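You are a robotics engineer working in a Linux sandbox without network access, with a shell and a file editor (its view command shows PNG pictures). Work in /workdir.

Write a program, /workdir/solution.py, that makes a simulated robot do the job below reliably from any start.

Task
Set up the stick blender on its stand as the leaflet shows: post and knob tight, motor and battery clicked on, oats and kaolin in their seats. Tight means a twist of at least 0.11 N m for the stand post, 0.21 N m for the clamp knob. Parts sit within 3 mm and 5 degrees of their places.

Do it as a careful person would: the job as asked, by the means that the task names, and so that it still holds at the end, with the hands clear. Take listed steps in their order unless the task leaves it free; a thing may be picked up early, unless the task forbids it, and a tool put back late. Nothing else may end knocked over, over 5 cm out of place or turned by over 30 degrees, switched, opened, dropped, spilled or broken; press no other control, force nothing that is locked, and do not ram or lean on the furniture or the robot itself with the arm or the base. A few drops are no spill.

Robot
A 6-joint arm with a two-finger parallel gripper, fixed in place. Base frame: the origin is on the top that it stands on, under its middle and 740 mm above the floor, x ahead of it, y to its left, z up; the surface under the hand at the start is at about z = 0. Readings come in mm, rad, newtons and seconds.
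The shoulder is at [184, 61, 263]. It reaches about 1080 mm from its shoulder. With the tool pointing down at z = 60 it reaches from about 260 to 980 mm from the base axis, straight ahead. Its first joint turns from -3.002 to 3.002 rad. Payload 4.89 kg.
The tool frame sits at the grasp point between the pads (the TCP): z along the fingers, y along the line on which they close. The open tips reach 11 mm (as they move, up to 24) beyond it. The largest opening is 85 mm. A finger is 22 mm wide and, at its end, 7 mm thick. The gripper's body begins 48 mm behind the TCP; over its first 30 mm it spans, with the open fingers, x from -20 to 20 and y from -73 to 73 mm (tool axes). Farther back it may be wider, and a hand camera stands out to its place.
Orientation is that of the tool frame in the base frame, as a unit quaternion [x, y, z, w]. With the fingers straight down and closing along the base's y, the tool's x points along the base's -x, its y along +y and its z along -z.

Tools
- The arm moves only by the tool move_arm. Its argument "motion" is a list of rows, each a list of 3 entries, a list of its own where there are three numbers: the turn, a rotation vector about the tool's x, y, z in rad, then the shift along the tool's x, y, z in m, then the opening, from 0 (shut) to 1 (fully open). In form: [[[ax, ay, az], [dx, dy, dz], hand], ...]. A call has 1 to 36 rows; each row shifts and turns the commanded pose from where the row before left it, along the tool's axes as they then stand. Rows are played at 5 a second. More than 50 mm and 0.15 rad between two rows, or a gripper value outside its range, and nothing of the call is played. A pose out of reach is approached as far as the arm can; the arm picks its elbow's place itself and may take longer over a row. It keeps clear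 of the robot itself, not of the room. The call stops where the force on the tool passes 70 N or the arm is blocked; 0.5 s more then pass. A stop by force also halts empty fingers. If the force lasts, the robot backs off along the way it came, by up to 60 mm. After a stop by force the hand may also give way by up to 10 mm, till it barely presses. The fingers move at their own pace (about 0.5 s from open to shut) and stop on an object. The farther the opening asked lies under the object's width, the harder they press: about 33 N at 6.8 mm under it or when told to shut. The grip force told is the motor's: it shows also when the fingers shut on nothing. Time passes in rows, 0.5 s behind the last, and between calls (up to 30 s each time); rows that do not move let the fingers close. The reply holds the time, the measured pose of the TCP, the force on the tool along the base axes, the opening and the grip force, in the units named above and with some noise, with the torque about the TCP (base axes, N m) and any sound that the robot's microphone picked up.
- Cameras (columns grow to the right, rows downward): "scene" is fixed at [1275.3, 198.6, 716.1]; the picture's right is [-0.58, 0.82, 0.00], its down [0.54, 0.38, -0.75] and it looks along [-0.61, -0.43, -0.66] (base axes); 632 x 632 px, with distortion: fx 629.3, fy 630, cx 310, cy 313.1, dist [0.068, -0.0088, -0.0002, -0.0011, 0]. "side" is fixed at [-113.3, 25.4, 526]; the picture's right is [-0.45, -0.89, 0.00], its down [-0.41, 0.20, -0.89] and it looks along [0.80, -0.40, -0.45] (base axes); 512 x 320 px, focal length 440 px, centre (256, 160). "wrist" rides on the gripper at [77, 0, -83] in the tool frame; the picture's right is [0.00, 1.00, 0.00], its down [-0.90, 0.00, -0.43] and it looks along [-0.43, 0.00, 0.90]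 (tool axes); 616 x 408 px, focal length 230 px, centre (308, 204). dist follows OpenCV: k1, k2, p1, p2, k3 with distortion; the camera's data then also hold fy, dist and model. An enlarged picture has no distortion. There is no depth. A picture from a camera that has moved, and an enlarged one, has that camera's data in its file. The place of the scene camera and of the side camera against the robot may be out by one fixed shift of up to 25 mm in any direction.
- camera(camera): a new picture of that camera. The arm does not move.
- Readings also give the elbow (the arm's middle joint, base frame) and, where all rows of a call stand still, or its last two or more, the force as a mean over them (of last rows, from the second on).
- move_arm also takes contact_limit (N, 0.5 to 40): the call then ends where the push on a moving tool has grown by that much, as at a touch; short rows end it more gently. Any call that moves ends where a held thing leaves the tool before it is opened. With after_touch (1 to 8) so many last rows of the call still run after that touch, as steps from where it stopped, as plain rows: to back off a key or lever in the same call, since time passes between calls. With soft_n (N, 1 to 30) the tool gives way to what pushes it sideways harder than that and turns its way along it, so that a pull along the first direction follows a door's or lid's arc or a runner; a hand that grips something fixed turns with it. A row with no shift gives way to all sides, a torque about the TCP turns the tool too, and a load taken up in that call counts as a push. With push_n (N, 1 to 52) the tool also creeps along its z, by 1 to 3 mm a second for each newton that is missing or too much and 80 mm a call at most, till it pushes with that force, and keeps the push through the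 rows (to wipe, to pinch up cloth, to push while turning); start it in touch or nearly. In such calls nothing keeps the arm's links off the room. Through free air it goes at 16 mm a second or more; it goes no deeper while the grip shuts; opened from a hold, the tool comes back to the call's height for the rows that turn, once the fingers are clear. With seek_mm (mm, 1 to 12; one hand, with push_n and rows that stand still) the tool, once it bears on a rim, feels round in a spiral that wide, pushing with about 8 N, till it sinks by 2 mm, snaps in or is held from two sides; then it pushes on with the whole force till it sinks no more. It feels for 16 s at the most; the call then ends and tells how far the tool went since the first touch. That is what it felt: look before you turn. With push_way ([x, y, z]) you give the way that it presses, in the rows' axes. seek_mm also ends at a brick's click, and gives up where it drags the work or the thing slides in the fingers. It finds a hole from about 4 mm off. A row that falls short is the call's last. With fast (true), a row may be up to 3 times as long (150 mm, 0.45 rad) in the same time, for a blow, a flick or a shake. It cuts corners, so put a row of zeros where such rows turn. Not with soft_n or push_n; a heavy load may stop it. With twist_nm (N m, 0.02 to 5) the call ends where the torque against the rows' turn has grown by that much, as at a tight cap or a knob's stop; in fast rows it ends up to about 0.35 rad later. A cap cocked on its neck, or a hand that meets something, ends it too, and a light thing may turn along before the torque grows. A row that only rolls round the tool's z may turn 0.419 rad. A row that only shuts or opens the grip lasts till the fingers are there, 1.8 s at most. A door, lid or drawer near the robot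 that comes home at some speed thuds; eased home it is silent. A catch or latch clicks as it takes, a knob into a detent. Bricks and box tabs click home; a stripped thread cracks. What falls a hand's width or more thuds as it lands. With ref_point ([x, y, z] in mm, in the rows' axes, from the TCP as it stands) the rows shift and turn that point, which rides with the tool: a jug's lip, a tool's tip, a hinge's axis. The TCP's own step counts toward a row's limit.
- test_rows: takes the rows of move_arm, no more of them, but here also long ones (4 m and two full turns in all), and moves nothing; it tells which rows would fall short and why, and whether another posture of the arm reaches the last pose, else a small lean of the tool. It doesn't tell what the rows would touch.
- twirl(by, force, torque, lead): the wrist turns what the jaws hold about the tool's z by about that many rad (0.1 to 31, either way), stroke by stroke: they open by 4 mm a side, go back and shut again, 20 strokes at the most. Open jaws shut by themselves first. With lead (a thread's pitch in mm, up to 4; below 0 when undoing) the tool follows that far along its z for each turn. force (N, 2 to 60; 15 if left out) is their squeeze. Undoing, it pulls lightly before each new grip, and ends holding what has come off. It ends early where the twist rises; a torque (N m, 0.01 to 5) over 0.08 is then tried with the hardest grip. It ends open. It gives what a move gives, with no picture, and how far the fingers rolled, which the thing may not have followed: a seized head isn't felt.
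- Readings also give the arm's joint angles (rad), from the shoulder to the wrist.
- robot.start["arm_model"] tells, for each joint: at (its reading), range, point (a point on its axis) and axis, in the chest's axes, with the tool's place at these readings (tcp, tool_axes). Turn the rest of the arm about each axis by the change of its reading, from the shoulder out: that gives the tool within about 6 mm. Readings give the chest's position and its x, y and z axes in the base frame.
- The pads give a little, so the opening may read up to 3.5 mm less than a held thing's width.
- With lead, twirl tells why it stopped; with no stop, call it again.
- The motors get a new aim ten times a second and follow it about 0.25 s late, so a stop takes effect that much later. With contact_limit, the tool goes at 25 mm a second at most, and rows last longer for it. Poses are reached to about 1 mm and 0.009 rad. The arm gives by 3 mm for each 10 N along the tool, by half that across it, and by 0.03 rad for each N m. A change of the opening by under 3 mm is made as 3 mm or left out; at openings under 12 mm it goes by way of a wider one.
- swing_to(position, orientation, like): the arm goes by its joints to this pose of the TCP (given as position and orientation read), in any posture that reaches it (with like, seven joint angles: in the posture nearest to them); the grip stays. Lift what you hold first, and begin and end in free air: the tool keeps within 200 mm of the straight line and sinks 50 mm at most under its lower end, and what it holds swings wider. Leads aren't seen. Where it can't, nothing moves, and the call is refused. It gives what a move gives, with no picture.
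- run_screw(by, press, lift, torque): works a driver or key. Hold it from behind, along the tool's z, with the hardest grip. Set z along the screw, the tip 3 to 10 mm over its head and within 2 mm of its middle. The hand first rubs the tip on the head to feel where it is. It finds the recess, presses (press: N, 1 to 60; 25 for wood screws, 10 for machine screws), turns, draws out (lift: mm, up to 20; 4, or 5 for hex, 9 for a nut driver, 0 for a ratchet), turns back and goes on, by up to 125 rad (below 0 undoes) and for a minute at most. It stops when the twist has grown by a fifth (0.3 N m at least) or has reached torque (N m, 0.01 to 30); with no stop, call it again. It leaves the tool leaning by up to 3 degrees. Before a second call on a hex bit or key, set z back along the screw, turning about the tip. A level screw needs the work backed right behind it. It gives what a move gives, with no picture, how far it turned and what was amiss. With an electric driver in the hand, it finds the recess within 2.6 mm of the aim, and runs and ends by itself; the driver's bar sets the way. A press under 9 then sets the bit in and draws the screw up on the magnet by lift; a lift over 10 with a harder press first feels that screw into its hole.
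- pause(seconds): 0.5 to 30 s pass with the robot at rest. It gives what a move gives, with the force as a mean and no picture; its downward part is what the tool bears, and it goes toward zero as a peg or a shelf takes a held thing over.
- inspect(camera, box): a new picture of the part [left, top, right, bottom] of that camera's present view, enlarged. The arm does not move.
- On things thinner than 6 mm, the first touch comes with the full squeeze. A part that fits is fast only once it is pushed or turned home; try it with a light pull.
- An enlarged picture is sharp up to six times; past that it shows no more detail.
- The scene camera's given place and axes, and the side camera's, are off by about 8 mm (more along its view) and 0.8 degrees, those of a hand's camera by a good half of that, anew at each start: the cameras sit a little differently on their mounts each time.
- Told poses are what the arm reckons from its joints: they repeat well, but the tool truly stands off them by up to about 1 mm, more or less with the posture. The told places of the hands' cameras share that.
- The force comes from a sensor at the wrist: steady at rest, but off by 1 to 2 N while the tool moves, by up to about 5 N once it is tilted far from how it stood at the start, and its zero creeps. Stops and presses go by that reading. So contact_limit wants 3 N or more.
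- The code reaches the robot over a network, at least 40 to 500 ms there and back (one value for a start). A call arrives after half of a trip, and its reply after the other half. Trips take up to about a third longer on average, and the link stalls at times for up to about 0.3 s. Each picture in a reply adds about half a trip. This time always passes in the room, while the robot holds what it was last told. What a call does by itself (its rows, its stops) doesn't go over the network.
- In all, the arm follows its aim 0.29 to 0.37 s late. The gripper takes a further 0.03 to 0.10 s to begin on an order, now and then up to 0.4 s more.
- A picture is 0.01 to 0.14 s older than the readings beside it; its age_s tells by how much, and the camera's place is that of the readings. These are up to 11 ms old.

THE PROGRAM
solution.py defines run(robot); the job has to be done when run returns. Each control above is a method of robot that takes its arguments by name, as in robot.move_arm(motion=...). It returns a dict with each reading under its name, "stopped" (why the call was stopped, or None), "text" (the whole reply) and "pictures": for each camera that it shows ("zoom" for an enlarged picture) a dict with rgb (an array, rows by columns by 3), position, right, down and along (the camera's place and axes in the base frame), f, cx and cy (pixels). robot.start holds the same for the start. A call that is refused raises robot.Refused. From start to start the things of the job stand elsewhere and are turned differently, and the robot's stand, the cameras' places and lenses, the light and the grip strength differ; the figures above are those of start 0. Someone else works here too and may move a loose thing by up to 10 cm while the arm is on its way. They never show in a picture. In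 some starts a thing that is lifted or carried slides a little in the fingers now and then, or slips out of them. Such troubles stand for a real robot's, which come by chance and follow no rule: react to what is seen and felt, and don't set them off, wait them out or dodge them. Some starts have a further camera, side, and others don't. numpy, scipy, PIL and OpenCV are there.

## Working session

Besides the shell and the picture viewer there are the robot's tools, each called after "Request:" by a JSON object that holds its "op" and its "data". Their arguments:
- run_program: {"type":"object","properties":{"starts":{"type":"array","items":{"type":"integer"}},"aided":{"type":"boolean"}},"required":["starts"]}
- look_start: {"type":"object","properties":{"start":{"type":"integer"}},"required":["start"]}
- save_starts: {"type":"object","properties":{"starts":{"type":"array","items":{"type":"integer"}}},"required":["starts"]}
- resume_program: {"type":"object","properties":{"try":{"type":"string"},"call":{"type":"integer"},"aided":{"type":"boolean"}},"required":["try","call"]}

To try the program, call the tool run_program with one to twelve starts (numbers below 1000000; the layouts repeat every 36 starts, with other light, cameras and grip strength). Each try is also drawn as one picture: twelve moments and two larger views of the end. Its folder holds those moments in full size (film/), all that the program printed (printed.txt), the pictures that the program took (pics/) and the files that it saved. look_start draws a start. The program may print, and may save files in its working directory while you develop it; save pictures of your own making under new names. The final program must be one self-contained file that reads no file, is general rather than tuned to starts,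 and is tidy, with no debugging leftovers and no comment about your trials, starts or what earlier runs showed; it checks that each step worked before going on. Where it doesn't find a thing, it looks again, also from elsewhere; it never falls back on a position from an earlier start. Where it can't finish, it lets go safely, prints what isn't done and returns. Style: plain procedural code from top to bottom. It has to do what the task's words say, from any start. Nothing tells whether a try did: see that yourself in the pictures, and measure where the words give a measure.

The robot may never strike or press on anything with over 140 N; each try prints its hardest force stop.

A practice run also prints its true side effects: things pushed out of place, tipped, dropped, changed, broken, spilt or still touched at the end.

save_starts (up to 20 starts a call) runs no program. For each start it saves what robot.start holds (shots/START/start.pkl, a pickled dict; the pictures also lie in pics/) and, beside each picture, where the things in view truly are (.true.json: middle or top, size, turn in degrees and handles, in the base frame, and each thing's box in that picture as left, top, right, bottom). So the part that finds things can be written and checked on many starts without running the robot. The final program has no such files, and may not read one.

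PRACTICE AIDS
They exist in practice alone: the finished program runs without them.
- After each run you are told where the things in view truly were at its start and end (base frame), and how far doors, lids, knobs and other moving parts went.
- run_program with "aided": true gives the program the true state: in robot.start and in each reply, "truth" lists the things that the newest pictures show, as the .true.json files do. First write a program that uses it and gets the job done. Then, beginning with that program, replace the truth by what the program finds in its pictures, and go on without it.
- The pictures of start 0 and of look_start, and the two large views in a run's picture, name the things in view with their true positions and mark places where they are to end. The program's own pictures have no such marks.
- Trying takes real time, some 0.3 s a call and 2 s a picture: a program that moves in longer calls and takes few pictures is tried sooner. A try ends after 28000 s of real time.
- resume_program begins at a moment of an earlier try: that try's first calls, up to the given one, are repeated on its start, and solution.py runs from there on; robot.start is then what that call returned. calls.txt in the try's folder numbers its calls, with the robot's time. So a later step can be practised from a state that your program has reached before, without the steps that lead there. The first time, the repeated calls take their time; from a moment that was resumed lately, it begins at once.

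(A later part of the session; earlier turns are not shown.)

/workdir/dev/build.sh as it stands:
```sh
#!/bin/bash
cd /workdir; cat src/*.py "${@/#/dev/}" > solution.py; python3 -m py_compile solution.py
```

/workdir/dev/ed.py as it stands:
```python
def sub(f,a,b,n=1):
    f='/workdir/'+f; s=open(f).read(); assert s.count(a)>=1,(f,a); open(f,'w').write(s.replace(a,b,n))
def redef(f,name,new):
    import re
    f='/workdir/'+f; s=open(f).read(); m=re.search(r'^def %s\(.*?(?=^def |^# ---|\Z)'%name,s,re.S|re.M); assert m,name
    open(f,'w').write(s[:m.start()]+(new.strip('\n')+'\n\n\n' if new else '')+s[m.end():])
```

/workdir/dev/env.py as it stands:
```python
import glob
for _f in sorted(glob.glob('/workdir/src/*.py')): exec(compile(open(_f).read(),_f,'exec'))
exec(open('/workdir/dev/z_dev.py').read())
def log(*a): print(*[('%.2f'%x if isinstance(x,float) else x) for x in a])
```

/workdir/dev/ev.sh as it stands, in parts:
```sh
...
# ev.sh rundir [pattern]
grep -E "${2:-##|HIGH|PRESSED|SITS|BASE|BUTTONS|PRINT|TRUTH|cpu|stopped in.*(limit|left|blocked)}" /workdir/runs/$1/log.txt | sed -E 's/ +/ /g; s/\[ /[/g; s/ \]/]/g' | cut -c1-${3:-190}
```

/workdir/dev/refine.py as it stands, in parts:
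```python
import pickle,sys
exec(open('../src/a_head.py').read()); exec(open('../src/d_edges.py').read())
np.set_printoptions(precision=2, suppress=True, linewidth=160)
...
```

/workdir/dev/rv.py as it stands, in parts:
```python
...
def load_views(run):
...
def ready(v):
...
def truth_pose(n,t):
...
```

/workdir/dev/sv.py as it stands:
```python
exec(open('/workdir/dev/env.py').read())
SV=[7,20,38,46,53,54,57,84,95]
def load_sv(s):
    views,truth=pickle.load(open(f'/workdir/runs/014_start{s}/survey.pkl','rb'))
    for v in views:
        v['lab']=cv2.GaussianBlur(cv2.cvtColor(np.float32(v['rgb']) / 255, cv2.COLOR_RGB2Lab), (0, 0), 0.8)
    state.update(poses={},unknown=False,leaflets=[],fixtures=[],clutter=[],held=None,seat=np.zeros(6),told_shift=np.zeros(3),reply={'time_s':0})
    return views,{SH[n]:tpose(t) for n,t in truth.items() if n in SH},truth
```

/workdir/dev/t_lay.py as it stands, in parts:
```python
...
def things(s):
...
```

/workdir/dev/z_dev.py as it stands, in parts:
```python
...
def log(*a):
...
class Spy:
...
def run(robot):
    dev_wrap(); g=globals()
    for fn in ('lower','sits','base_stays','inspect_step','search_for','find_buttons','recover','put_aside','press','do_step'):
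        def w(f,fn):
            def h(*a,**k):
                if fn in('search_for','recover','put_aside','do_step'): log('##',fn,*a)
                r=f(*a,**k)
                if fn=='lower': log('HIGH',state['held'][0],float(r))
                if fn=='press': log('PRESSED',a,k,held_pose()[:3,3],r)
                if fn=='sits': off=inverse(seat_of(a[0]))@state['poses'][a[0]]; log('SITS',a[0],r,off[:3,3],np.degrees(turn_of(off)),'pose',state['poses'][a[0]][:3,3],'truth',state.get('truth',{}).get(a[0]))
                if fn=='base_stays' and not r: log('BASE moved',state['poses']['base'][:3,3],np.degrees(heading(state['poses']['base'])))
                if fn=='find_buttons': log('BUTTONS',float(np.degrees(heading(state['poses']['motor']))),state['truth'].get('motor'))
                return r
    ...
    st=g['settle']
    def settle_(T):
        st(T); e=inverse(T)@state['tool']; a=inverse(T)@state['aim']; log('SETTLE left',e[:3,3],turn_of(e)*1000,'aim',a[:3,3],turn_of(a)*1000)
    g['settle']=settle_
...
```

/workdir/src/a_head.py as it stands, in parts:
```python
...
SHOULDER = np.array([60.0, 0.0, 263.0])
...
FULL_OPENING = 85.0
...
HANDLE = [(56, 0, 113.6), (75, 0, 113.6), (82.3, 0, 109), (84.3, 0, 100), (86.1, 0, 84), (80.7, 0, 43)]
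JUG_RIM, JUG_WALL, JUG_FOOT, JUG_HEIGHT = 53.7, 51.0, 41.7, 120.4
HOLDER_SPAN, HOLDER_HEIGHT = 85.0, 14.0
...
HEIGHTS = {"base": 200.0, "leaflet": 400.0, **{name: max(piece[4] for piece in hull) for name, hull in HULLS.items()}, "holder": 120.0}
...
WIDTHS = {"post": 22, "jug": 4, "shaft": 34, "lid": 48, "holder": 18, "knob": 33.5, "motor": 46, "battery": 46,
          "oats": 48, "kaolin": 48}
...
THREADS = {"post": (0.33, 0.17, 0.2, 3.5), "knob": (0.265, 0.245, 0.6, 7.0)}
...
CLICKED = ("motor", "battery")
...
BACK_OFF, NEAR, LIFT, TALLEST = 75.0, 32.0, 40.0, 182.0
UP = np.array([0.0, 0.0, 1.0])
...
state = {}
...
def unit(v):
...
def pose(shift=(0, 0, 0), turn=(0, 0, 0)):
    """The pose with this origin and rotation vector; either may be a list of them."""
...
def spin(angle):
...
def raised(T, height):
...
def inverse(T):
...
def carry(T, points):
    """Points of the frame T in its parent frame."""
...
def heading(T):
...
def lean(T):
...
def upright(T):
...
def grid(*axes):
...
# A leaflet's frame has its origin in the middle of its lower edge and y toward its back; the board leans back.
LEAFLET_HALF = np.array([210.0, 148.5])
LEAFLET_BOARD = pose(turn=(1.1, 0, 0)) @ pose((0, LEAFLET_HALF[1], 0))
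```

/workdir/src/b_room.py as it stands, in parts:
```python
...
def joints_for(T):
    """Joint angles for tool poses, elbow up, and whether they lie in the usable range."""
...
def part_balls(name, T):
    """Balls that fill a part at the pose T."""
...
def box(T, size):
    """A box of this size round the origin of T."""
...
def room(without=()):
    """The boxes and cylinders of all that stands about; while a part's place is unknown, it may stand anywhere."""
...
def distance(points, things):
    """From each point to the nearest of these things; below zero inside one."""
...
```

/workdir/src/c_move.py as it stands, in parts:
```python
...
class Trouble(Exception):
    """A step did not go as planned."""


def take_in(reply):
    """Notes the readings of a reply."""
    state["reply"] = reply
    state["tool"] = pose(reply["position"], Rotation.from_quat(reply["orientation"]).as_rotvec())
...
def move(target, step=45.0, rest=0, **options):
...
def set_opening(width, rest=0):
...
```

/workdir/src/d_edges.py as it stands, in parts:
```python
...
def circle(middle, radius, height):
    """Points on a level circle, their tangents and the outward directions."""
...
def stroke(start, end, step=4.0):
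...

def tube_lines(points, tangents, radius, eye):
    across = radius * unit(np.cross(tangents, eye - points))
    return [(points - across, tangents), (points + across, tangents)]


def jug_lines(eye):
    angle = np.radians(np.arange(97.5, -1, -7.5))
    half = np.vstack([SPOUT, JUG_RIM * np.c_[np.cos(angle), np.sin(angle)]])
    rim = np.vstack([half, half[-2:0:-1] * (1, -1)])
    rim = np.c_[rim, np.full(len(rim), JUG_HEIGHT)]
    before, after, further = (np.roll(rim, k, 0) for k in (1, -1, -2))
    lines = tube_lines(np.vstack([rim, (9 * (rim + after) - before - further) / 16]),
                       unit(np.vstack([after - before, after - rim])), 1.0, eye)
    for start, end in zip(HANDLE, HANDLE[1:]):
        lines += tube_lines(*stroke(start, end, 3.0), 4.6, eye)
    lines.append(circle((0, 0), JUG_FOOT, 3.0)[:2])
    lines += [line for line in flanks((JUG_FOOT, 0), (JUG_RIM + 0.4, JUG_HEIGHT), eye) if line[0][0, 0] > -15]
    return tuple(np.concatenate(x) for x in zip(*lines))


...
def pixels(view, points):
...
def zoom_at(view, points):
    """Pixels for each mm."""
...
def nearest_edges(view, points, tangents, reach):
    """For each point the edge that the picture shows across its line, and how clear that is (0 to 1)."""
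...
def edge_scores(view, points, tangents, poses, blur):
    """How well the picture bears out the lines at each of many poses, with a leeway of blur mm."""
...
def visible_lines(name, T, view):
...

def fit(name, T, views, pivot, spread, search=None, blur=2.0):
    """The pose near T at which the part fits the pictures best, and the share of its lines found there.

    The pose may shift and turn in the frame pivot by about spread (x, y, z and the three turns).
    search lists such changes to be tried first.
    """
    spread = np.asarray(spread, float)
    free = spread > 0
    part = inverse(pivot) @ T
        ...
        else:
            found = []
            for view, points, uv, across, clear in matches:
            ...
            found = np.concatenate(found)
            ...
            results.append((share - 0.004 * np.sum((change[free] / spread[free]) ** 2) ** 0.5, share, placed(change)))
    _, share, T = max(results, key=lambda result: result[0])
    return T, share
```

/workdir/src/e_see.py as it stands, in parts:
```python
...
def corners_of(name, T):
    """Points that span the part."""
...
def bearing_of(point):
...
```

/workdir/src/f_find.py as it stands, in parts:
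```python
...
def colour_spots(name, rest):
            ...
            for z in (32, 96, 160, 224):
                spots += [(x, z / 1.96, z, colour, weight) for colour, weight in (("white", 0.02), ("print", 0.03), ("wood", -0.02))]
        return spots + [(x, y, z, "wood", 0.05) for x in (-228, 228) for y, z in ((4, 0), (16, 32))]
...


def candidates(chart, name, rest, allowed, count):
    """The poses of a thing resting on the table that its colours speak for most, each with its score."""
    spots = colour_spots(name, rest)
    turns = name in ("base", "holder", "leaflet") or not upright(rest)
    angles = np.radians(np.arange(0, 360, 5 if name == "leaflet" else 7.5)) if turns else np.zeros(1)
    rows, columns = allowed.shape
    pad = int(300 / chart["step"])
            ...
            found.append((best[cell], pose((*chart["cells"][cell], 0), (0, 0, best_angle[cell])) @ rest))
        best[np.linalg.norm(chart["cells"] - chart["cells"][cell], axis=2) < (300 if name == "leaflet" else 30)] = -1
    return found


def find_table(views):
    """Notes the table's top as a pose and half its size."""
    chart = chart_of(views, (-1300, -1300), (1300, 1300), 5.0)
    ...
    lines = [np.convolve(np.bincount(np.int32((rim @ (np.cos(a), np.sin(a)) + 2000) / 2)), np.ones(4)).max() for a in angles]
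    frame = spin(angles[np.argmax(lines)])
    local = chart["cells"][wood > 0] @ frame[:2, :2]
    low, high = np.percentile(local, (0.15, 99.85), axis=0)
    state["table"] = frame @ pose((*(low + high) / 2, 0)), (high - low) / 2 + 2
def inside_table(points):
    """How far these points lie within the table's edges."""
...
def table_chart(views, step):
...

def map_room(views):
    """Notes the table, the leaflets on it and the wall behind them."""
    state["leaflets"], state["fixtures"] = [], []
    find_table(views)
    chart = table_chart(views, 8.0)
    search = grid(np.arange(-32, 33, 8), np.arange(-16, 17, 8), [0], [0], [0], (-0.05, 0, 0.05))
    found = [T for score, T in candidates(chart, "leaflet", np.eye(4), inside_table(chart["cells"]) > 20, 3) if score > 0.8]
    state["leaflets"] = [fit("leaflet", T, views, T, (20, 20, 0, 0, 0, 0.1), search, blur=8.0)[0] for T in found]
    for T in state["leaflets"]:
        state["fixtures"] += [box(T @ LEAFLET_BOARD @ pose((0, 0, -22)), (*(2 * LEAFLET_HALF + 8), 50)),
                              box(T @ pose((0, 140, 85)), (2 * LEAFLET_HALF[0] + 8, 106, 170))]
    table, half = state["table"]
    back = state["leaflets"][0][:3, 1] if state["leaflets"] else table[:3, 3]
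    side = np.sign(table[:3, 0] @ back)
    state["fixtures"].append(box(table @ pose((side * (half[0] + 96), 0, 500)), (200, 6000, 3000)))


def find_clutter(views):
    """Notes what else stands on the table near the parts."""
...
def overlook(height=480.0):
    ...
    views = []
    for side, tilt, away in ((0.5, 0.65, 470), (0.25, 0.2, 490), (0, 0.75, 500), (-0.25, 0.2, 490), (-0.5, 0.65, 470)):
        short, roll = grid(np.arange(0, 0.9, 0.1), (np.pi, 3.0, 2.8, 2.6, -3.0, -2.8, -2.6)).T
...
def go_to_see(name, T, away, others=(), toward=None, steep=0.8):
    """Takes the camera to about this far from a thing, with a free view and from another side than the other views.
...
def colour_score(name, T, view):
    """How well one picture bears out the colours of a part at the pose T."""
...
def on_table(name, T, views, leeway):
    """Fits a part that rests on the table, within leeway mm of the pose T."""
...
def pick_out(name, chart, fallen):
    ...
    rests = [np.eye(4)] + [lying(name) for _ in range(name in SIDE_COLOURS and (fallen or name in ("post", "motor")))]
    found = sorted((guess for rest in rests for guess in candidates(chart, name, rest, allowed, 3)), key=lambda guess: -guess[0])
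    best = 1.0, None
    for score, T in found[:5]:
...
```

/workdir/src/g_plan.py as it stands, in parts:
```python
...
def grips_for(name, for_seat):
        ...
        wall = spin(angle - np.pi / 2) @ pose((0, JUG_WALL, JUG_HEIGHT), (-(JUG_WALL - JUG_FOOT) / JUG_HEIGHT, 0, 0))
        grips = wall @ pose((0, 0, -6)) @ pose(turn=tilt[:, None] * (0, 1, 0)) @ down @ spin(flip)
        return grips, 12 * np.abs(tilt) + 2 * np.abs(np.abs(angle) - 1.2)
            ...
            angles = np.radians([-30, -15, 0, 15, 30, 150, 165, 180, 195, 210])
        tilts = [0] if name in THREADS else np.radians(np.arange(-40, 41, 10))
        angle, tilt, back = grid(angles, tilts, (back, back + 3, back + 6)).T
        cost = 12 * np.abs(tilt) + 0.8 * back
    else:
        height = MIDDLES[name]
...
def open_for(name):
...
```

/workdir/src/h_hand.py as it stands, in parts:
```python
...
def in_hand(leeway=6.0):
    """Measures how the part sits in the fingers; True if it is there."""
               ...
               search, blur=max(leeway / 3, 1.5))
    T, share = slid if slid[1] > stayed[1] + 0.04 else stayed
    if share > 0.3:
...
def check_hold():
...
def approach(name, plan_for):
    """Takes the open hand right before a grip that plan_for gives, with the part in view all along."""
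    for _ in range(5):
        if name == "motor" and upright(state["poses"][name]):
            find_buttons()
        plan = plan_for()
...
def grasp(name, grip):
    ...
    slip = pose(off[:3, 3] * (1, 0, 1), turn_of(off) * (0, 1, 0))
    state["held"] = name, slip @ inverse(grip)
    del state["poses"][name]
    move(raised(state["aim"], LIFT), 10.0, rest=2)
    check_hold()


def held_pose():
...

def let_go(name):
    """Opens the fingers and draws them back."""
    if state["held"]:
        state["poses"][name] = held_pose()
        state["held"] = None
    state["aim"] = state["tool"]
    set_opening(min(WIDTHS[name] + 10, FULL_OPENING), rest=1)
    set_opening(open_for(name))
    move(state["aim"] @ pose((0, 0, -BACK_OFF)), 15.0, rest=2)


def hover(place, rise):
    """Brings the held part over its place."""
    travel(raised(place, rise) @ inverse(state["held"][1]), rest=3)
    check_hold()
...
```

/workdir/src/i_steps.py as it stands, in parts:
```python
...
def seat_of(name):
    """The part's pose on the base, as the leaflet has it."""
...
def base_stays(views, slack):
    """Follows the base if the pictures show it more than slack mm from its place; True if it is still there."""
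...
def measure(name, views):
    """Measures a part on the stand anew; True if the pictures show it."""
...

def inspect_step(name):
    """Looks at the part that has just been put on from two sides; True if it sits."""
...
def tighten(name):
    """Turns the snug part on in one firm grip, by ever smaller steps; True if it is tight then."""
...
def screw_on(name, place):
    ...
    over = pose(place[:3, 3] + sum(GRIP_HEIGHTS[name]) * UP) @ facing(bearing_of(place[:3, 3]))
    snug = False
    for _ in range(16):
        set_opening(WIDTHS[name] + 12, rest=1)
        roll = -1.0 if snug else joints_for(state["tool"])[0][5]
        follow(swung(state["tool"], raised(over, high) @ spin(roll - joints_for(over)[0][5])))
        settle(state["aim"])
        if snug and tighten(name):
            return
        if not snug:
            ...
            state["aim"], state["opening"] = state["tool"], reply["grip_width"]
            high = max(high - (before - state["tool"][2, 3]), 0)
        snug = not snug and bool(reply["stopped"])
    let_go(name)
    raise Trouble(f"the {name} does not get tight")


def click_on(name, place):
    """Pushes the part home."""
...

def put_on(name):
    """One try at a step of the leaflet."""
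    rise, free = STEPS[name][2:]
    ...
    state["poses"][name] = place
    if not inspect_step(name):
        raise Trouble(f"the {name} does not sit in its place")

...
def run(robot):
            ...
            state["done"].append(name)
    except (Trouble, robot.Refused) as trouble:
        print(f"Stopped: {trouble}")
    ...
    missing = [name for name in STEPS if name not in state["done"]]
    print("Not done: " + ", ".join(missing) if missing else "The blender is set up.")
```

```bash
cd /workdir; python3 - <<'E'
exec(open('dev/ed.py').read())
sub('src/a_head.py','''LEAFLET_HALF = np.array([210.0, 148.5])
LEAFLET_BOARD = pose(turn=(1.1, 0, 0))''','''LEAFLET_HALF, LEAFLET_SLOPE = np.array([211.0, 152.5]), 1.058
LEAFLET_BOARD = pose(turn=(LEAFLET_SLOPE, 0, 0))''')
sub('src/f_find.py','(x, z / 1.96, z, colour, weight) for colour, weight in (("white", 0.02), ("print", 0.03), ("wood", -0.02))]','(x, z / np.tan(LEAFLET_SLOPE), z, colour, weight)\n                          for colour, weight in (("white", 0.02), ("print", 0.03), ("wood", -0.02))]')
sub('src/f_find.py','def candidates(chart, name, rest, allowed, count):','def candidates(chart, name, rest, allowed, count, angles=None):')
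sub('src/f_find.py','''    turns = name in ("base", "holder", "leaflet") or not upright(rest)
    angles = np.radians(np.arange(0, 360, 5 if name == "leaflet" else 7.5)) if turns else np.zeros(1)
''','''    if angles is None:
        angles = np.radians(np.arange(0, 360, 7.5)) if name in ("base", "holder") or not upright(rest) else np.zeros(1)
''')
sub('src/f_find.py','(300 if name == "leaflet" else 30)','(400 if name == "leaflet" else 30)')
redef('src/f_find.py','map_room','''
def map_room(views):
    """Notes the table, the leaflets that stand along one side of it and the wall behind them."""
    state["leaflets"], state["fixtures"] = [], []
    find_table(views)
    table, half = state["table"]
    chart = table_chart(views, 8.0)
    search = grid(np.arange(-32, 33, 8), np.arange(-16, 17, 8), [0], [0], [0], (-0.05, 0, 0.05))
    back = np.sign(table[:3, 0] @ (table[:3, 3] - SHOULDER)) * table[:3, 0]
    angles = np.arctan2(back[1], back[0]) - np.pi / 2 + np.radians(np.arange(-15, 16, 5))
    allowed = (inside_table(chart["cells"]) > 20) & ((chart["cells"] - table[:2, 3]) @ back[:2] > 0)
    found = [T for score, T in candidates(chart, "leaflet", np.eye(4), allowed, 3, angles) if score > 0.6]
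    state["leaflets"] = [fit("leaflet", T, views, T, (20, 20, 0, 0, 0, 0.1), search, blur=8.0)[0] for T in found]
    for T in state["leaflets"]:
        state["fixtures"] += [box(T @ LEAFLET_BOARD @ pose((0, 0, -22)), (*(2 * LEAFLET_HALF + 8), 50)),
                              box(T @ pose((0, 140, 85)), (2 * LEAFLET_HALF[0] + 8, 106, 170))]
    state["fixtures"].append(box(pose((half[0] + 96) * back + 500 * UP) @ table, (200, 6000, 3000)))
''')
sub('src/f_find.py','''    for side, tilt, away in ((0.5, 0.65, 470), (0.25, 0.2, 490), (0, 0.75, 500), (-0.25, 0.2, 490), (-0.5, 0.65, 470)):''','''    for side, tilt, away in ((0.5, 0.65, 470), (0.25, 0.2, 490), (0, 0.75, 500), (-0.25, 0.2, 490), (-0.5, 0.65, 470),
                             (-0.95, 0.45, 390)):''')
E
cat > dev/t_leaf3.py <<'E'
exec(open('/workdir/dev/rv.py').read()); exec(open('/workdir/dev/sv.py').read())
_c=candidates
def candidates(*a,**k):
    r=_c(*a,**k); print('  ',[(round(float(s),2),*T[:2,3].round().tolist()) for s,T in r],end=' '); return r
def show(r): T,h=state['table']; print(r,T[:2,3],np.degrees(heading(T)).round(1),h,[(*L[:2,3].round().tolist(),float(np.degrees(heading(L)).round())) for L in state['leaflets']])
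for r in (1,4,5,6,7,15):
    V=load_views('017_start%d'%r); V=[ready(v) for v in V if v['who']=='overlook'][:5]; state['poses']={}; state['clutter']=[]; map_room(V); show(r)
for s in SV:
    V,_,_=load_sv(s); state.pop('wood',0); map_room(V); show(s)
E
python3 dev/t_leaf3.py
```

```text
   [(1.48, 757.0, -509.0), (0.93, 149.0, -429.0)] 1 [ 580.  -297.5] 90.0 [399.5 547. ] [(750.0, -506.0, -180.0), (134.0, -422.0, -180.0)]
   [(1.49, 668.0, -501.0), (0.82, 76.0, -541.0)] 4 [ 460. -300.] 90.0 [397. 572.] [(663.0, -497.0, -179.0), (49.0, -527.0, 174.0)]
   [(1.46, 760.0, -451.0), (0.83, 152.0, -483.0)] 5 [ 457.44 -247.5 ] 90.0 [399.5  669.56] [(755.0, -446.0, -180.0), (116.0, -468.0, -179.0)]
   [(1.43, 827.0, -459.0), (0.85, 187.0, -491.0)] 6 [ 480.  -247.5] 90.0 [399.5 697. ] [(822.0, -452.0, -180.0), (151.0, -475.0, -176.0)]
   [(1.4, 894.0, -477.0), (0.97, 182.0, -453.0), (0.48, 534.0, -661.0)] 7 [ 475.  -297.5] 90.0 [399.5 697. ] [(902.0, -476.0, 178.0), (172.0, -446.0, -173.0)]
   [(1.42, 142.0, -787.0), (0.86, -290.0, -395.0), (0.17, 526.0, -907.0)] 15 [ 191.   -545.73] 45.2 [400.35 512.01] [(149.0, -791.0, 135.0), (-302.0, -360.0, 134.0)]
   [(1.07, 192.0, -410.0), (1.06, 896.0, -490.0), (0.85, -304.0, -498.0)] 7 [ 247.5 -300. ] 90.0 [402.  929.5] [(167.0, -425.0, 180.0), (916.0, -495.0, 178.0), (-349.0, -499.0, -179.0)]
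   [(1.24, 712.0, -499.0), (1.05, 96.0, -419.0), (0.77, -312.0, -491.0)] 20 [ 162.5 -290. ] 90.0 [397.  924.5] [(708.0, -492.0, 179.0), (90.0, -413.0, -180.0), (-310.0, -484.0, 179.0)]
   [(1.46, 616.0, -506.0), (1.01, 0.0, -426.0), (0.7, -432.0, -514.0)] 38 [ 152.5 -302.5] 90.0 [399.5 834.5] [(617.0, -503.0, 179.0), (-12.0, -426.0, 180.0), (-406.0, -501.0, -161.0)]
   [(1.49, 656.0, -491.0), (1.22, 48.0, -403.0), (0.74, -368.0, -491.0)] 46 [ 115. -290.] 90.0 [397. 912.] [(654.0, -490.0, 180.0), (33.0, -416.0, -179.0), (-340.0, -491.0, -180.0)]
   [(1.45, 600.0, -502.0), (1.06, 0.0, -430.0), (0.56, -400.0, -486.0)] 53 [  72.95 -299.34] 90.5 [398.98 911.76] [(617.0, -504.0, -179.0), (-14.0, -427.0, -180.0)]
   [(1.5, 664.0, -499.0), (1.24, 48.0, -419.0), (0.74, -368.0, -499.0)] 54 [ 105.16 -297.76] 89.8 [393.34 916.58] [(660.0, -498.0, -179.0), (34.0, -420.0, 180.0), (-339.0, -494.0, -180.0)]
   [(1.48, 608.0, -499.0), (1.14, 0.0, -403.0), (0.66, -392.0, -491.0)] 57 [  62.54 -293.1 ] 89.8 [398.26 919.53] [(606.0, -496.0, 180.0), (-16.0, -415.0, -179.0), (-391.0, -491.0, 180.0)]
   [(1.4, 704.0, -475.0), (1.1, 136.0, -419.0), (0.82, -376.0, -491.0)] 84 [ 210.  -292.5] 90.0 [394.5 917. ] [(715.0, -471.0, -178.0), (135.0, -418.0, 179.0), (-395.0, -488.0, 179.0)]
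   [(1.41, 664.0, -495.0), (1.15, 136.0, -415.0), (0.78, -280.0, -487.0)] 95 [ 205.43 -288.07] 89.8 [398.43 926.66] [(664.0, -492.0, 180.0), (129.0, -417.0, -180.0), (-276.0, -486.0, -180.0)]
```

```bash
cd /workdir; python3 - <<'E'
exec(open('dev/ed.py').read())
sub('src/f_find.py','''    frame = spin(angles[np.argmax(lines)])
    local = chart["cells"][wood > 0] @ frame[:2, :2]
    low, high''','''    frame = min(spin(angles[np.argmax(lines)] + np.array([0, np.pi / 2])), key=lambda T: np.std(chart["cells"][wood > 0] @ T[:2, 0]))
    local = chart["cells"][wood > 0] @ frame[:2, :2]
    low, high''')
sub('src/f_find.py','"""Notes the table\'s top as a pose and half its size."""','"""Notes the table\'s top as a pose, with x across it, and half its size."""')
redef('src/f_find.py','confirm','''
def overlap(name, T):
    """How deep the part at the pose T would stick in other things."""
    balls, (boxes, cylinders) = part_balls(name, T), room(without=(name, "unknown"))
    return (balls[:, 3] - distance(balls[:, :3], (boxes, cylinders[len(state["clutter"]):]))).max()


def confirm(name, T):
    """Looks closely at a place where the part seems to be; gives how sure that is, and its pose."""
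    long = not upright(T) and name in ("post", "shaft")
    go_to_see(name, T, 340)
    views = [look(corners_of(name, T), 75 if name == "jug" or long else 35)]
    if name == "jug":
        steps = np.arange(-20, 21, 5)
        turns = [fit(name, T @ spin(turn), views, T, (20, 20, 0, 0, 0, 0.5),
                     grid(steps, steps, [0], [0], [0], np.radians(np.arange(-30, 30, 7.5))), blur=4.0)
                 for turn in np.radians(np.arange(0, 360, 60))]
        T = max(turns, key=lambda result: result[1])[0]
    guesses = [T]
    if long:
        middle = pose(carry(T, [(0, 0, HEIGHTS[name] / 2)])[0])
        guesses = [middle @ spin(turn) @ inverse(middle) @ pose(shift * unit(T[:3, 2] * (1, 1, 0))) @ T
                   for turn in (0, np.pi) for shift in range(-60, 61, 20)]
    T, share = max((on_table(name, guess, views, 12) for guess in guesses), key=lambda result: result[1])
    if long:
        views.append(look(corners_of(name, T), 20))
        T, share = on_table(name, T, views[1:], 6)
    colours = colour_score(name, T, views[-1])
    return min(share / (0.3 if name == "jug" else 0.42), colours / 0.3) - max(overlap(name, T) - 8, 0) / 15, T
''')
sub('src/f_find.py','''    found = sorted((guess for rest in rests for guess in candidates(chart, name, rest, allowed, 3)), key=lambda guess: -guess[0])
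''','''    found = [(score - np.clip(overlap(name, T) - 8, 0, 30) / 100, T) for rest in rests for score, T in candidates(chart, name, rest, allowed, 3)]
    found.sort(key=lambda guess: -guess[0])
''')
sub('src/g_plan.py','''        tilts = [0] if name in THREADS else np.radians(np.arange(-40, 41, 10))
        angle, tilt, back = grid(angles, tilts, (back, back + 3, back + 6)).T
        cost = 12 * np.abs(tilt) + 0.8 * back
''','''        angle, tilt, back = grid(angles, np.radians(np.arange(-40, 41, 10)), (back, back + 3, back + 6)).T
        cost = (40 if name in THREADS else 12) * np.abs(tilt) + 0.8 * back
''')
redef('src/h_hand.py','let_go','''
def let_go(name):
    """Opens the fingers and draws them back, leaning the hand where the arm is at full stretch."""
    if state["held"]:
        state["poses"][name] = held_pose()
        state["held"] = None
    state["aim"] = state["tool"]
    set_opening(min(WIDTHS[name] + 10, FULL_OPENING), rest=1)
    set_opening(open_for(name))
    back = state["aim"] @ pose((0, 0, -BACK_OFF))
    hinge = pose(back[:3, 3]) @ spin(bearing_of(back[:3, 3]))
    goals = hinge @ pose(turn=np.arange(0, 0.3, 0.04)[:, None] * (0, -1, 0)) @ inverse(hinge) @ back
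    move(goals[(joints_for(goals)[0][:, 2] > 0.2).argmax()], 15.0, rest=2)
''')
sub('src/h_hand.py','''    state["held"] = name, slip @ inverse(grip)
    del state["poses"][name]
    move(raised(state["aim"], LIFT), 10.0, rest=2)
    check_hold()
''','''    start = state["aim"]
    if not move(raised(start, LIFT), 5.0, rest=2, contact_limit=9) and "left the tool" not in state["reply"]["text"]:
        move(start, 5.0)
        let_go(name)
        raise Trouble(f"the {name} does not come up")
    state["held"] = name, slip @ inverse(grip)
    del state["poses"][name]
    check_hold()
''')
sub('src/c_move.py','''    """A step did not go as planned."""
''','''    """A step did not go as planned."""


class Stuck(Exception):
    """The job can't go on."""
''')
sub('src/i_steps.py','''    snug = False
    for _ in range(16):
        set_opening(WIDTHS[name] + 12, rest=1)
        roll =''','''    set_opening(WIDTHS[name] + 12, rest=1)
    move(raised(over, high) @ spin(heading(inverse(over) @ state["tool"])), 2.0)
    snug = False
    for _ in range(16):
        set_opening(WIDTHS[name] + 12, rest=1)
        roll =''')
sub('src/i_steps.py','''            high = max(high - (before - state["tool"][2, 3]), 0)
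        snug = not snug and bool(reply["stopped"])
    let_go(name)
    raise Trouble(f"the {name} does not get tight")''','''            high = max(high - (before - state["tool"][2, 3]), 0)
            if reply["grip_width"] < WIDTHS[name] + 2:
                let_go(name)
                raise Trouble(f"the {name} has left its thread")
        snug = not snug and bool(reply["stopped"])
    let_go(name)
    raise Stuck(f"the {name} does not get tight")''')
sub('src/i_steps.py','except (Trouble, robot.Refused) as trouble:','except (Trouble, Stuck, robot.Refused) as trouble:')
redef('src/i_steps.py','sits','''
def sits(name, slack=2.5):
    """Whether the part, as last measured, is within slack mm of where the leaflet has it."""
    off = inverse(seat_of(name)) @ state["poses"][name]
    middle = np.array([0, 0, HEIGHTS[name] / 2 * (name != "holder")])
    miss = carry(off, [middle])[0] - middle
    turned = abs(heading(off)) if name in ("jug", "holder") else 0
    return np.linalg.norm(miss[:2]) < slack and abs(miss[2] + 0.6) < slack + 0.8 and max(lean(off), turned) < slack / 45
''')
redef('src/i_steps.py','inspect_step','''
def inspect_step(name, slack):
    """Looks at the part that has just been put on from two sides or more; True if it is seen there."""
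    shown = [name] + {"lid": ["shaft"], "holder": ["shaft"], "knob": ["shaft", "holder"]}.get(name, [])
    views, wide, seen = [], [], False
    for count in range(4):
        if count:
            go_to_see(name, state["poses"][name], 280, views)
        views.append(look(np.vstack([corners_of(part, state["poses"][part]) for part in shown])))
        wide.append(look(corners_of("base", state["poses"]["base"])))
        if count:
            base_stays(wide, 2.2)
            seen = [measure(part, views) for part in shown][0]
            if seen and sits(name, slack):
                break
    return seen
''')
sub('src/i_steps.py','''def put_on(name):
    """One try at a step of the leaflet."""''','''def put_on(name, slack):
    """One try at a step of the leaflet."""''')
sub('src/i_steps.py','''    if not inspect_step(name):
        raise Trouble(f"the {name} does not sit in its place")''','''    seen, fastened = inspect_step(name, slack), name in THREADS or name in CLICKED
    if not (seen and sits(name, slack)) and not fastened:
        raise Trouble(f"the {name} does not sit in its place")''')
sub('src/i_steps.py','''    for _ in range(5):
        try:
            return put_on(name)''','''    for slack in (2.2, 2.5, 2.8, 3.0, 3.0, 3.0):
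        try:
            return put_on(name, slack)''')
sub('src/i_steps.py','''    print("Not done: " + ", ".join(missing) if missing else "The blender is set up.")''','''    astray = [name for name in state["done"] if not sits(name, 3.0)]
    if astray:
        print("Not quite in place: " + ", ".join(astray))
    print("Not done: " + ", ".join(missing) if missing else "The blender is set up.")''')
sub('dev/z_dev.py',"if fn=='base_stays'","if fn=='tighten': log('TIGHT',a[0],r,'truth',state.get('truth',{}).get('post'),state.get('truth',{}).get('holder'))\n                if fn=='inspect_step' and a[0]=='knob': log('AFTERKNOB',[(n,(inverse(seat_of(n))@state['poses'][n])[:2,3]) for n in('holder','shaft')])\n                if fn=='base_stays'")
sub('dev/z_dev.py',"'press','do_step'):","'press','do_step','tighten'):")
sub('dev/z_dev.py',"def settle_(T):\n        st(T);","def settle_(T,*a):\n        st(T,*a);")
sub('dev/ev.sh',"##|HIGH|","##|TIGHT|AFTERK|HIGH|")
E
grep -h "left the tool" runs/01[67]*/log.txt | cut -c1-220; dev/build.sh z_dev.py; cat > dev/t_inh.py <<'E'
exec(open('/workdir/dev/rv.py').read())
import time
for run in ['017_start1','017_start5','017_start15']:
    V=load_views(run)
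    for i,v in enumerate(V):
        if v['who']=='in_hand' and v['held'][0]=='jug':
            v=ready(v); state['poses']=v['poses']; state['tool']=v['tool']; state['held']=('jug',inverse(v['tool'])@v['held'][1]); state['reply']['grip_width']=4
            look=lambda *a:v; t=time.time(); ok=in_hand(); T=held_pose()
            print(run,i,ok,carry(T,[(-4.5,0,60)])[0],np.degrees(heading(T)).round(1),np.degrees(lean(T)).round(1),v['truth']['jug'],round(time.time()-t,1))
E
python3 dev/t_inh.py
```

```text
 176.8 move<grasp [789.8  -1.4  68.4] F [-0.04, 1.38, -1.43] T [-0.23, -0.14, -0.14] w 9.60 stopped in row 6: the held thing left the tool; the commanded pose is now t 
 910.0 travel<hover [699.3 -99.  277.3] F [-0.2, 2.0, -1.7] T [-0.38, -0.27, -0.26] w 33.60 stopped in row 20: the held thing left the tool; the commanded pose is now  heard: thud
 618.1 travel<go_to_see [ 760.  -321.5  312.5] F [0.3, 0.0, -1.0] T [0.01, 0.06, 0.0] w 10.00 stopped in row 4: the held thing left the tool; the commanded pose is now t 
017_start1 41 True [1028.12 -388.2   100.7 ] -91.6 1.6 [1027. -387.  100.  -92.    2.] 1.2
017_start1 42 True [777.68  22.91 101.05] -38.4 1.7 [777.  23. 101. -43.   2.] 1.1
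017_start1 45 True [773.35  23.1   99.47] -32.5 1.4 [774.  23.  99. -39.   1.] 1.2
017_start1 46 True [ 835.48 -305.68  101.8 ] 91.3 0.4 [ 835. -307.  101.   87.    0.] 1.1
017_start5 41 True [ 964.93 -269.86   98.74] -66.3 1.1 [ 965. -269.   99.  -66.    1.] 1.1
017_start5 42 True [ 772.92 -241.67  101.27] 104.2 1.4 [ 773. -242.  101.  104.    2.] 1.1
017_start15 42 True [ 353.67 -846.67   99.34] 136.7 1.5 [ 354. -847.   99.  136.    2.] 1.0
017_start15 43 True [ 261.21 -574.04   98.93] -135.5 0.4 [ 262. -573.   99. -136.    0.] 1.1
```

```bash
cd /workdir; cat > dev/t_inh2.py <<'E'
exec(open('/workdir/dev/rv.py').read())
V=load_views('017_start1'); _f=fit; ims=[]
def fit(name,T,views,*a,**k):
    U,s=_f(name,T,views,*a,**k); print('   prior %.1f -> %.1f share %.2f'%(np.degrees(heading(T)),np.degrees(heading(U)),s),carry(U,[(-4.5,0,60)])[0]); return U,s
for i in (42,45):
    v=ready(V[i]); state['poses']=v['poses']; state['tool']=v['tool']; state['held']=('jug',inverse(v['tool'])@v['held'][1]); state['reply']['grip_width']=4
    look=lambda *a:v; ok=in_hand(); T=held_pose(); print(v['truth']['jug'])
    U=truth_pose('jug',v['truth']['jug']); U,s=fit('jug',U,[v],U@pose((0,0,60)),(1,1,1,.03,.03,.01),blur=2.)
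    im=cv2.resize(v['rgb'][:,:,::-1],None,fx=1.5,fy=1.5,interpolation=cv2.INTER_CUBIC)
    for P,c in((T,(0,0,255)),(U,(0,200,0))):
        for u in (pixels(v,carry(P,visible_lines('jug',P,v)[0]))+.5)*1.5-.5: cv2.circle(im,(int(u[0]*8),int(u[1]*8)),7,c,-1,cv2.LINE_AA,3)
    ims.append(im)
cv2.imwrite('pics/m.png',np.hstack(ims))
E
python3 dev/t_inh2.py
```

```text
   prior -30.2 -> -31.3 share 0.50 [776.41  22.65 100.45]
   prior -30.2 -> -38.4 share 0.58 [777.68  22.91 101.05]
[777.  23. 101. -43.   2.]
   prior -43.0 -> -45.6 share 0.55 [777.62  23.14 100.36]
   prior -31.5 -> -32.5 share 0.51 [773.35  23.1   99.47]
   prior -31.5 -> -35.5 share 0.54 [773.57  23.36  99.44]
[774.  23.  99. -39.   1.]
   prior -39.0 -> -39.5 share 0.53 [774.5   23.36 100.14]
```

View /workdir/pics/m.png

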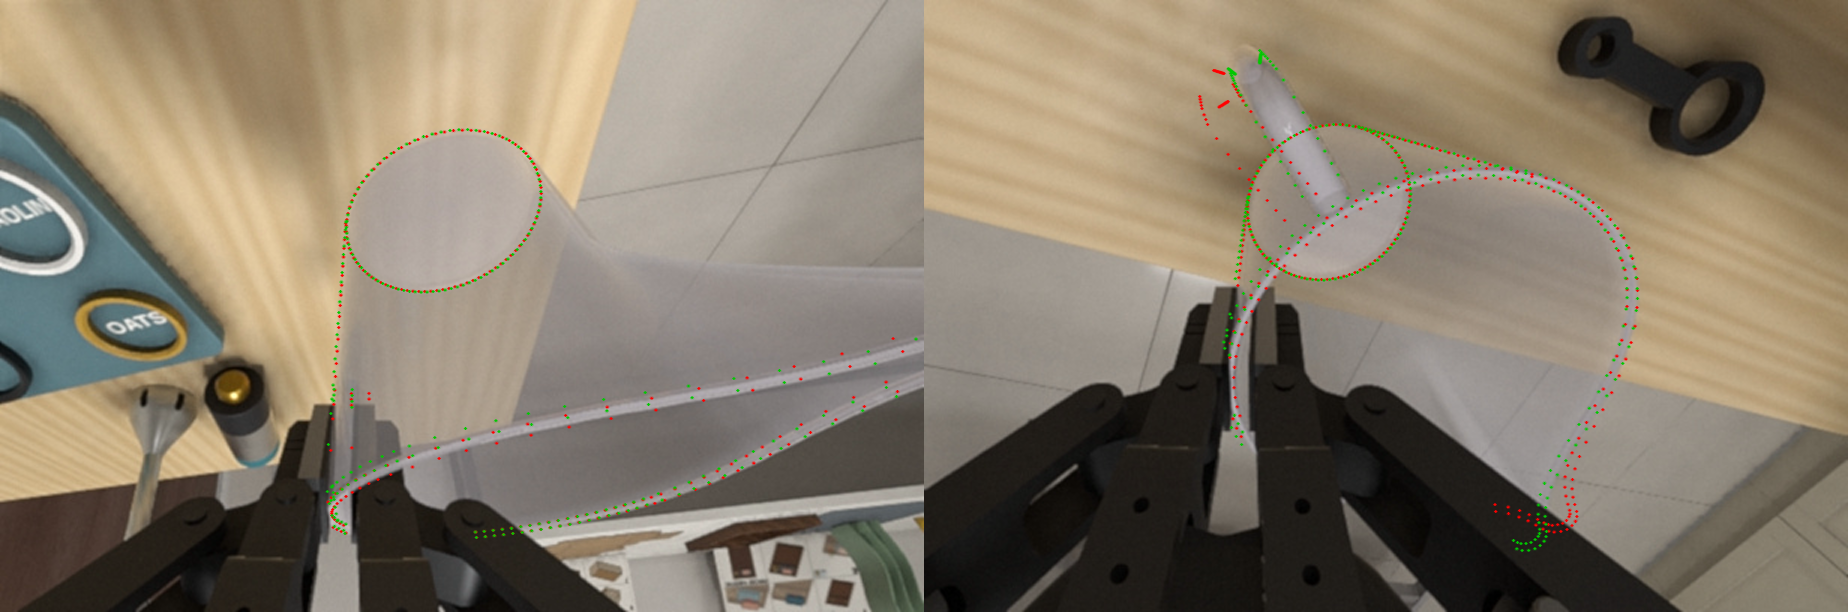

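```bash
cd /workdir; python3 - <<'E'
exec(open('dev/ed.py').read())
sub('src/d_edges.py','''def tube_lines(points, tangents, radius, eye):
    across = radius * unit(np.cross(tangents, eye - points))
''','''def tube_lines(points, tangents, radii, eye):
    """The two edges of a tube that has these half widths along x, y and z."""
    across = unit(np.cross(tangents, eye - points))
    across *= np.linalg.norm(across * radii, axis=1, keepdims=True)
''')
sub('src/d_edges.py','tube_lines(*stroke(start, end, 3.0), 4.6, eye)','tube_lines(*stroke(start, end, 3.0), HANDLE_RADII, eye)')
sub('src/a_head.py','JUG_RIM, JUG_WALL,','HANDLE_RADII = (4.0, 5.2, 4.0)\nJUG_RIM, JUG_WALL,')
sub('src/d_edges.py','''def fit(name, T,''','''def jug_turned(T, views):
    """The jug's pose T, turned about its axis to where spout and handle fit best."""
    turns = np.arange(-0.3, 0.301, 0.01)
    score = -15 * turns ** 2
    for view in views:
        points, tangents = visible_lines("jug", T, view)
        outer = np.hypot(points[:, 0], points[:, 1]) > JUG_RIM + 4
        if outer.sum() > 20:
            score += edge_scores(view, points[outer], tangents[outer], T @ spin(turns), 1.2)
    return T @ spin(turns[score.argmax()])


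def fit(name, T,''')
sub('src/d_edges.py','''    _, share, T = max(results, key=lambda result: result[0])
''','''    _, share, T = max(results, key=lambda result: result[0])
    if name == "jug" and search is not None:
        return fit(name, jug_turned(T, views), views, pivot, spread, blur=1.0)
''')
sub('src/h_hand.py','T, share = slid if slid[1] > stayed[1] + 0.04 else stayed','T, share = slid if slid[1] > stayed[1] + (-0.04 if name == "jug" else 0.04) else stayed')
sub('src/g_plan.py','grips = wall @ pose((0, 0, -6)) @ pose(turn=tilt[:, None] * (0, 1, 0)) @ down @ spin(flip)','grips = wall @ pose((0, 0, -12)) @ pose(turn=tilt[:, None] * (0, 1, 0)) @ down @ pose((0, 0, -6)) @ spin(flip)')
E
cat > dev/t_jug7.py <<'E'
exec(open('/workdir/dev/rv.py').read())
D=[]
for run in ['017_start1','017_start5','017_start15','017_start6']:
    V=load_views(run)
    for i,v in enumerate(V):
        if 'jug' not in v['truth'] or ('lid' in v['poses'] and v['poses']['lid'][2,3]>50) or v['who'] not in('in_hand','still_there','confirm','inspect_step'): continue
        T=truth_pose('jug',v['truth']['jug']); v=ready(v); state['poses']=v['poses']; P=visible_lines('jug',T,v)[0]
        if len(P)>200 and zoom_at(v,carry(T,P))>1.4 and (P[:,0]>58).sum()>30:
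            T,s=fit('jug',T,[v],T@pose((0,0,60)),(1,1,1,.02,.02,.02),blur=2.); P,t=visible_lines('jug',T,v); k=P[:,0]>58
            uv,ac,cl=nearest_edges(v,carry(T,P[k]),t[k]@T[:3,:3].T,1.5); g=((uv-pixels(v,carry(T,P[k])))*ac).sum(1)
            H=np.vstack([stroke(a,b,.5)[0] for a,b in zip(HANDLE,HANDLE[1:])]); c=H[np.linalg.norm(P[k][:,None]-H,axis=2).argmin(1)]; o=unit(P[k]-c)
            sg=np.sign(((pixels(v,carry(T,P[k]+o*.1))-pixels(v,carry(T,P[k])))*ac).sum(1))
            D+=list(zip(np.abs(o[:,1]),c[:,2]>112,g*sg,cl))
D=np.array(D); D=D[D[:,3]>.4]
for top in(1,0):
    for a,b in((0,.4),(.4,.8),(.8,.95),(.95,1.1)):
        m=(D[:,1]==top)&(D[:,0]>=a)&(D[:,0]<b)
        if m.any(): print(top,a,b,m.sum(),np.percentile(D[m,2],(25,50,75)))
E
python3 dev/t_jug7.py; python3 dev/t_inh.py
```

```text
1 0 0.4 5 [0.22 0.36 0.56]
1 0.4 0.8 37 [-0.25  0.06  0.45]
1 0.8 0.95 90 [-0.43 -0.23 -0.11]
1 0.95 1.1 191 [-1.25 -0.75 -0.24]
0 0 0.4 125 [0.02 0.58 0.78]
0 0.4 0.8 317 [-0.06  0.1   0.21]
0 0.8 0.95 520 [-0.47 -0.2   0.01]
0 0.95 1.1 327 [-0.65 -0.27 -0.06]
017_start1 41 True [1028.26 -388.07  100.65] -94.1 1.4 [1027. -387.  100.  -92.    2.] 1.5
017_start1 42 True [777.71  23.25 101.02] -42.0 1.5 [777.  23. 101. -43.   2.] 1.4
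017_start1 45 True [773.76  23.65  99.53] -40.0 1.6 [774.  23.  99. -39.   1.] 1.5
017_start1 46 True [ 835.11 -305.67  101.94] 86.3 0.3 [ 835. -307.  101.   87.    0.] 1.5
017_start5 41 True [ 964.94 -269.87   98.73] -66.3 1.1 [ 965. -269.   99.  -66.    1.] 1.6
017_start5 42 True [ 772.93 -241.67  101.27] 104.2 1.3 [ 773. -242.  101.  104.    2.] 1.4
017_start15 42 True [ 353.67 -846.67   99.34] 136.7 1.5 [ 354. -847.   99.  136.    2.] 1.5
017_start15 43 True [ 261.21 -574.04   98.93] -135.5 0.4 [ 262. -573.   99. -136.    0.] 1.6
```

```bash
cd /workdir; python3 - <<'E'
exec(open('dev/ed.py').read())
sub('src/d_edges.py','''def tube_lines(points, tangents, radii, eye):
    """The two edges of a tube that has these half widths along x, y and z."""
    across = unit(np.cross(tangents, eye - points))
    across *= np.linalg.norm(across * radii, axis=1, keepdims=True)
''','''def tube_lines(points, tangents, radius, eye):
    across = radius * unit(np.cross(tangents, eye - points))
''')
sub('src/d_edges.py','HANDLE_RADII','4.6')
sub('src/a_head.py','HANDLE_RADII = (4.0, 5.2, 4.0)\n','')
E
dev/build.sh z_dev.py; python3 -m pyflakes solution.py 2>/dev/null | head
```

```text
(no output)
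```

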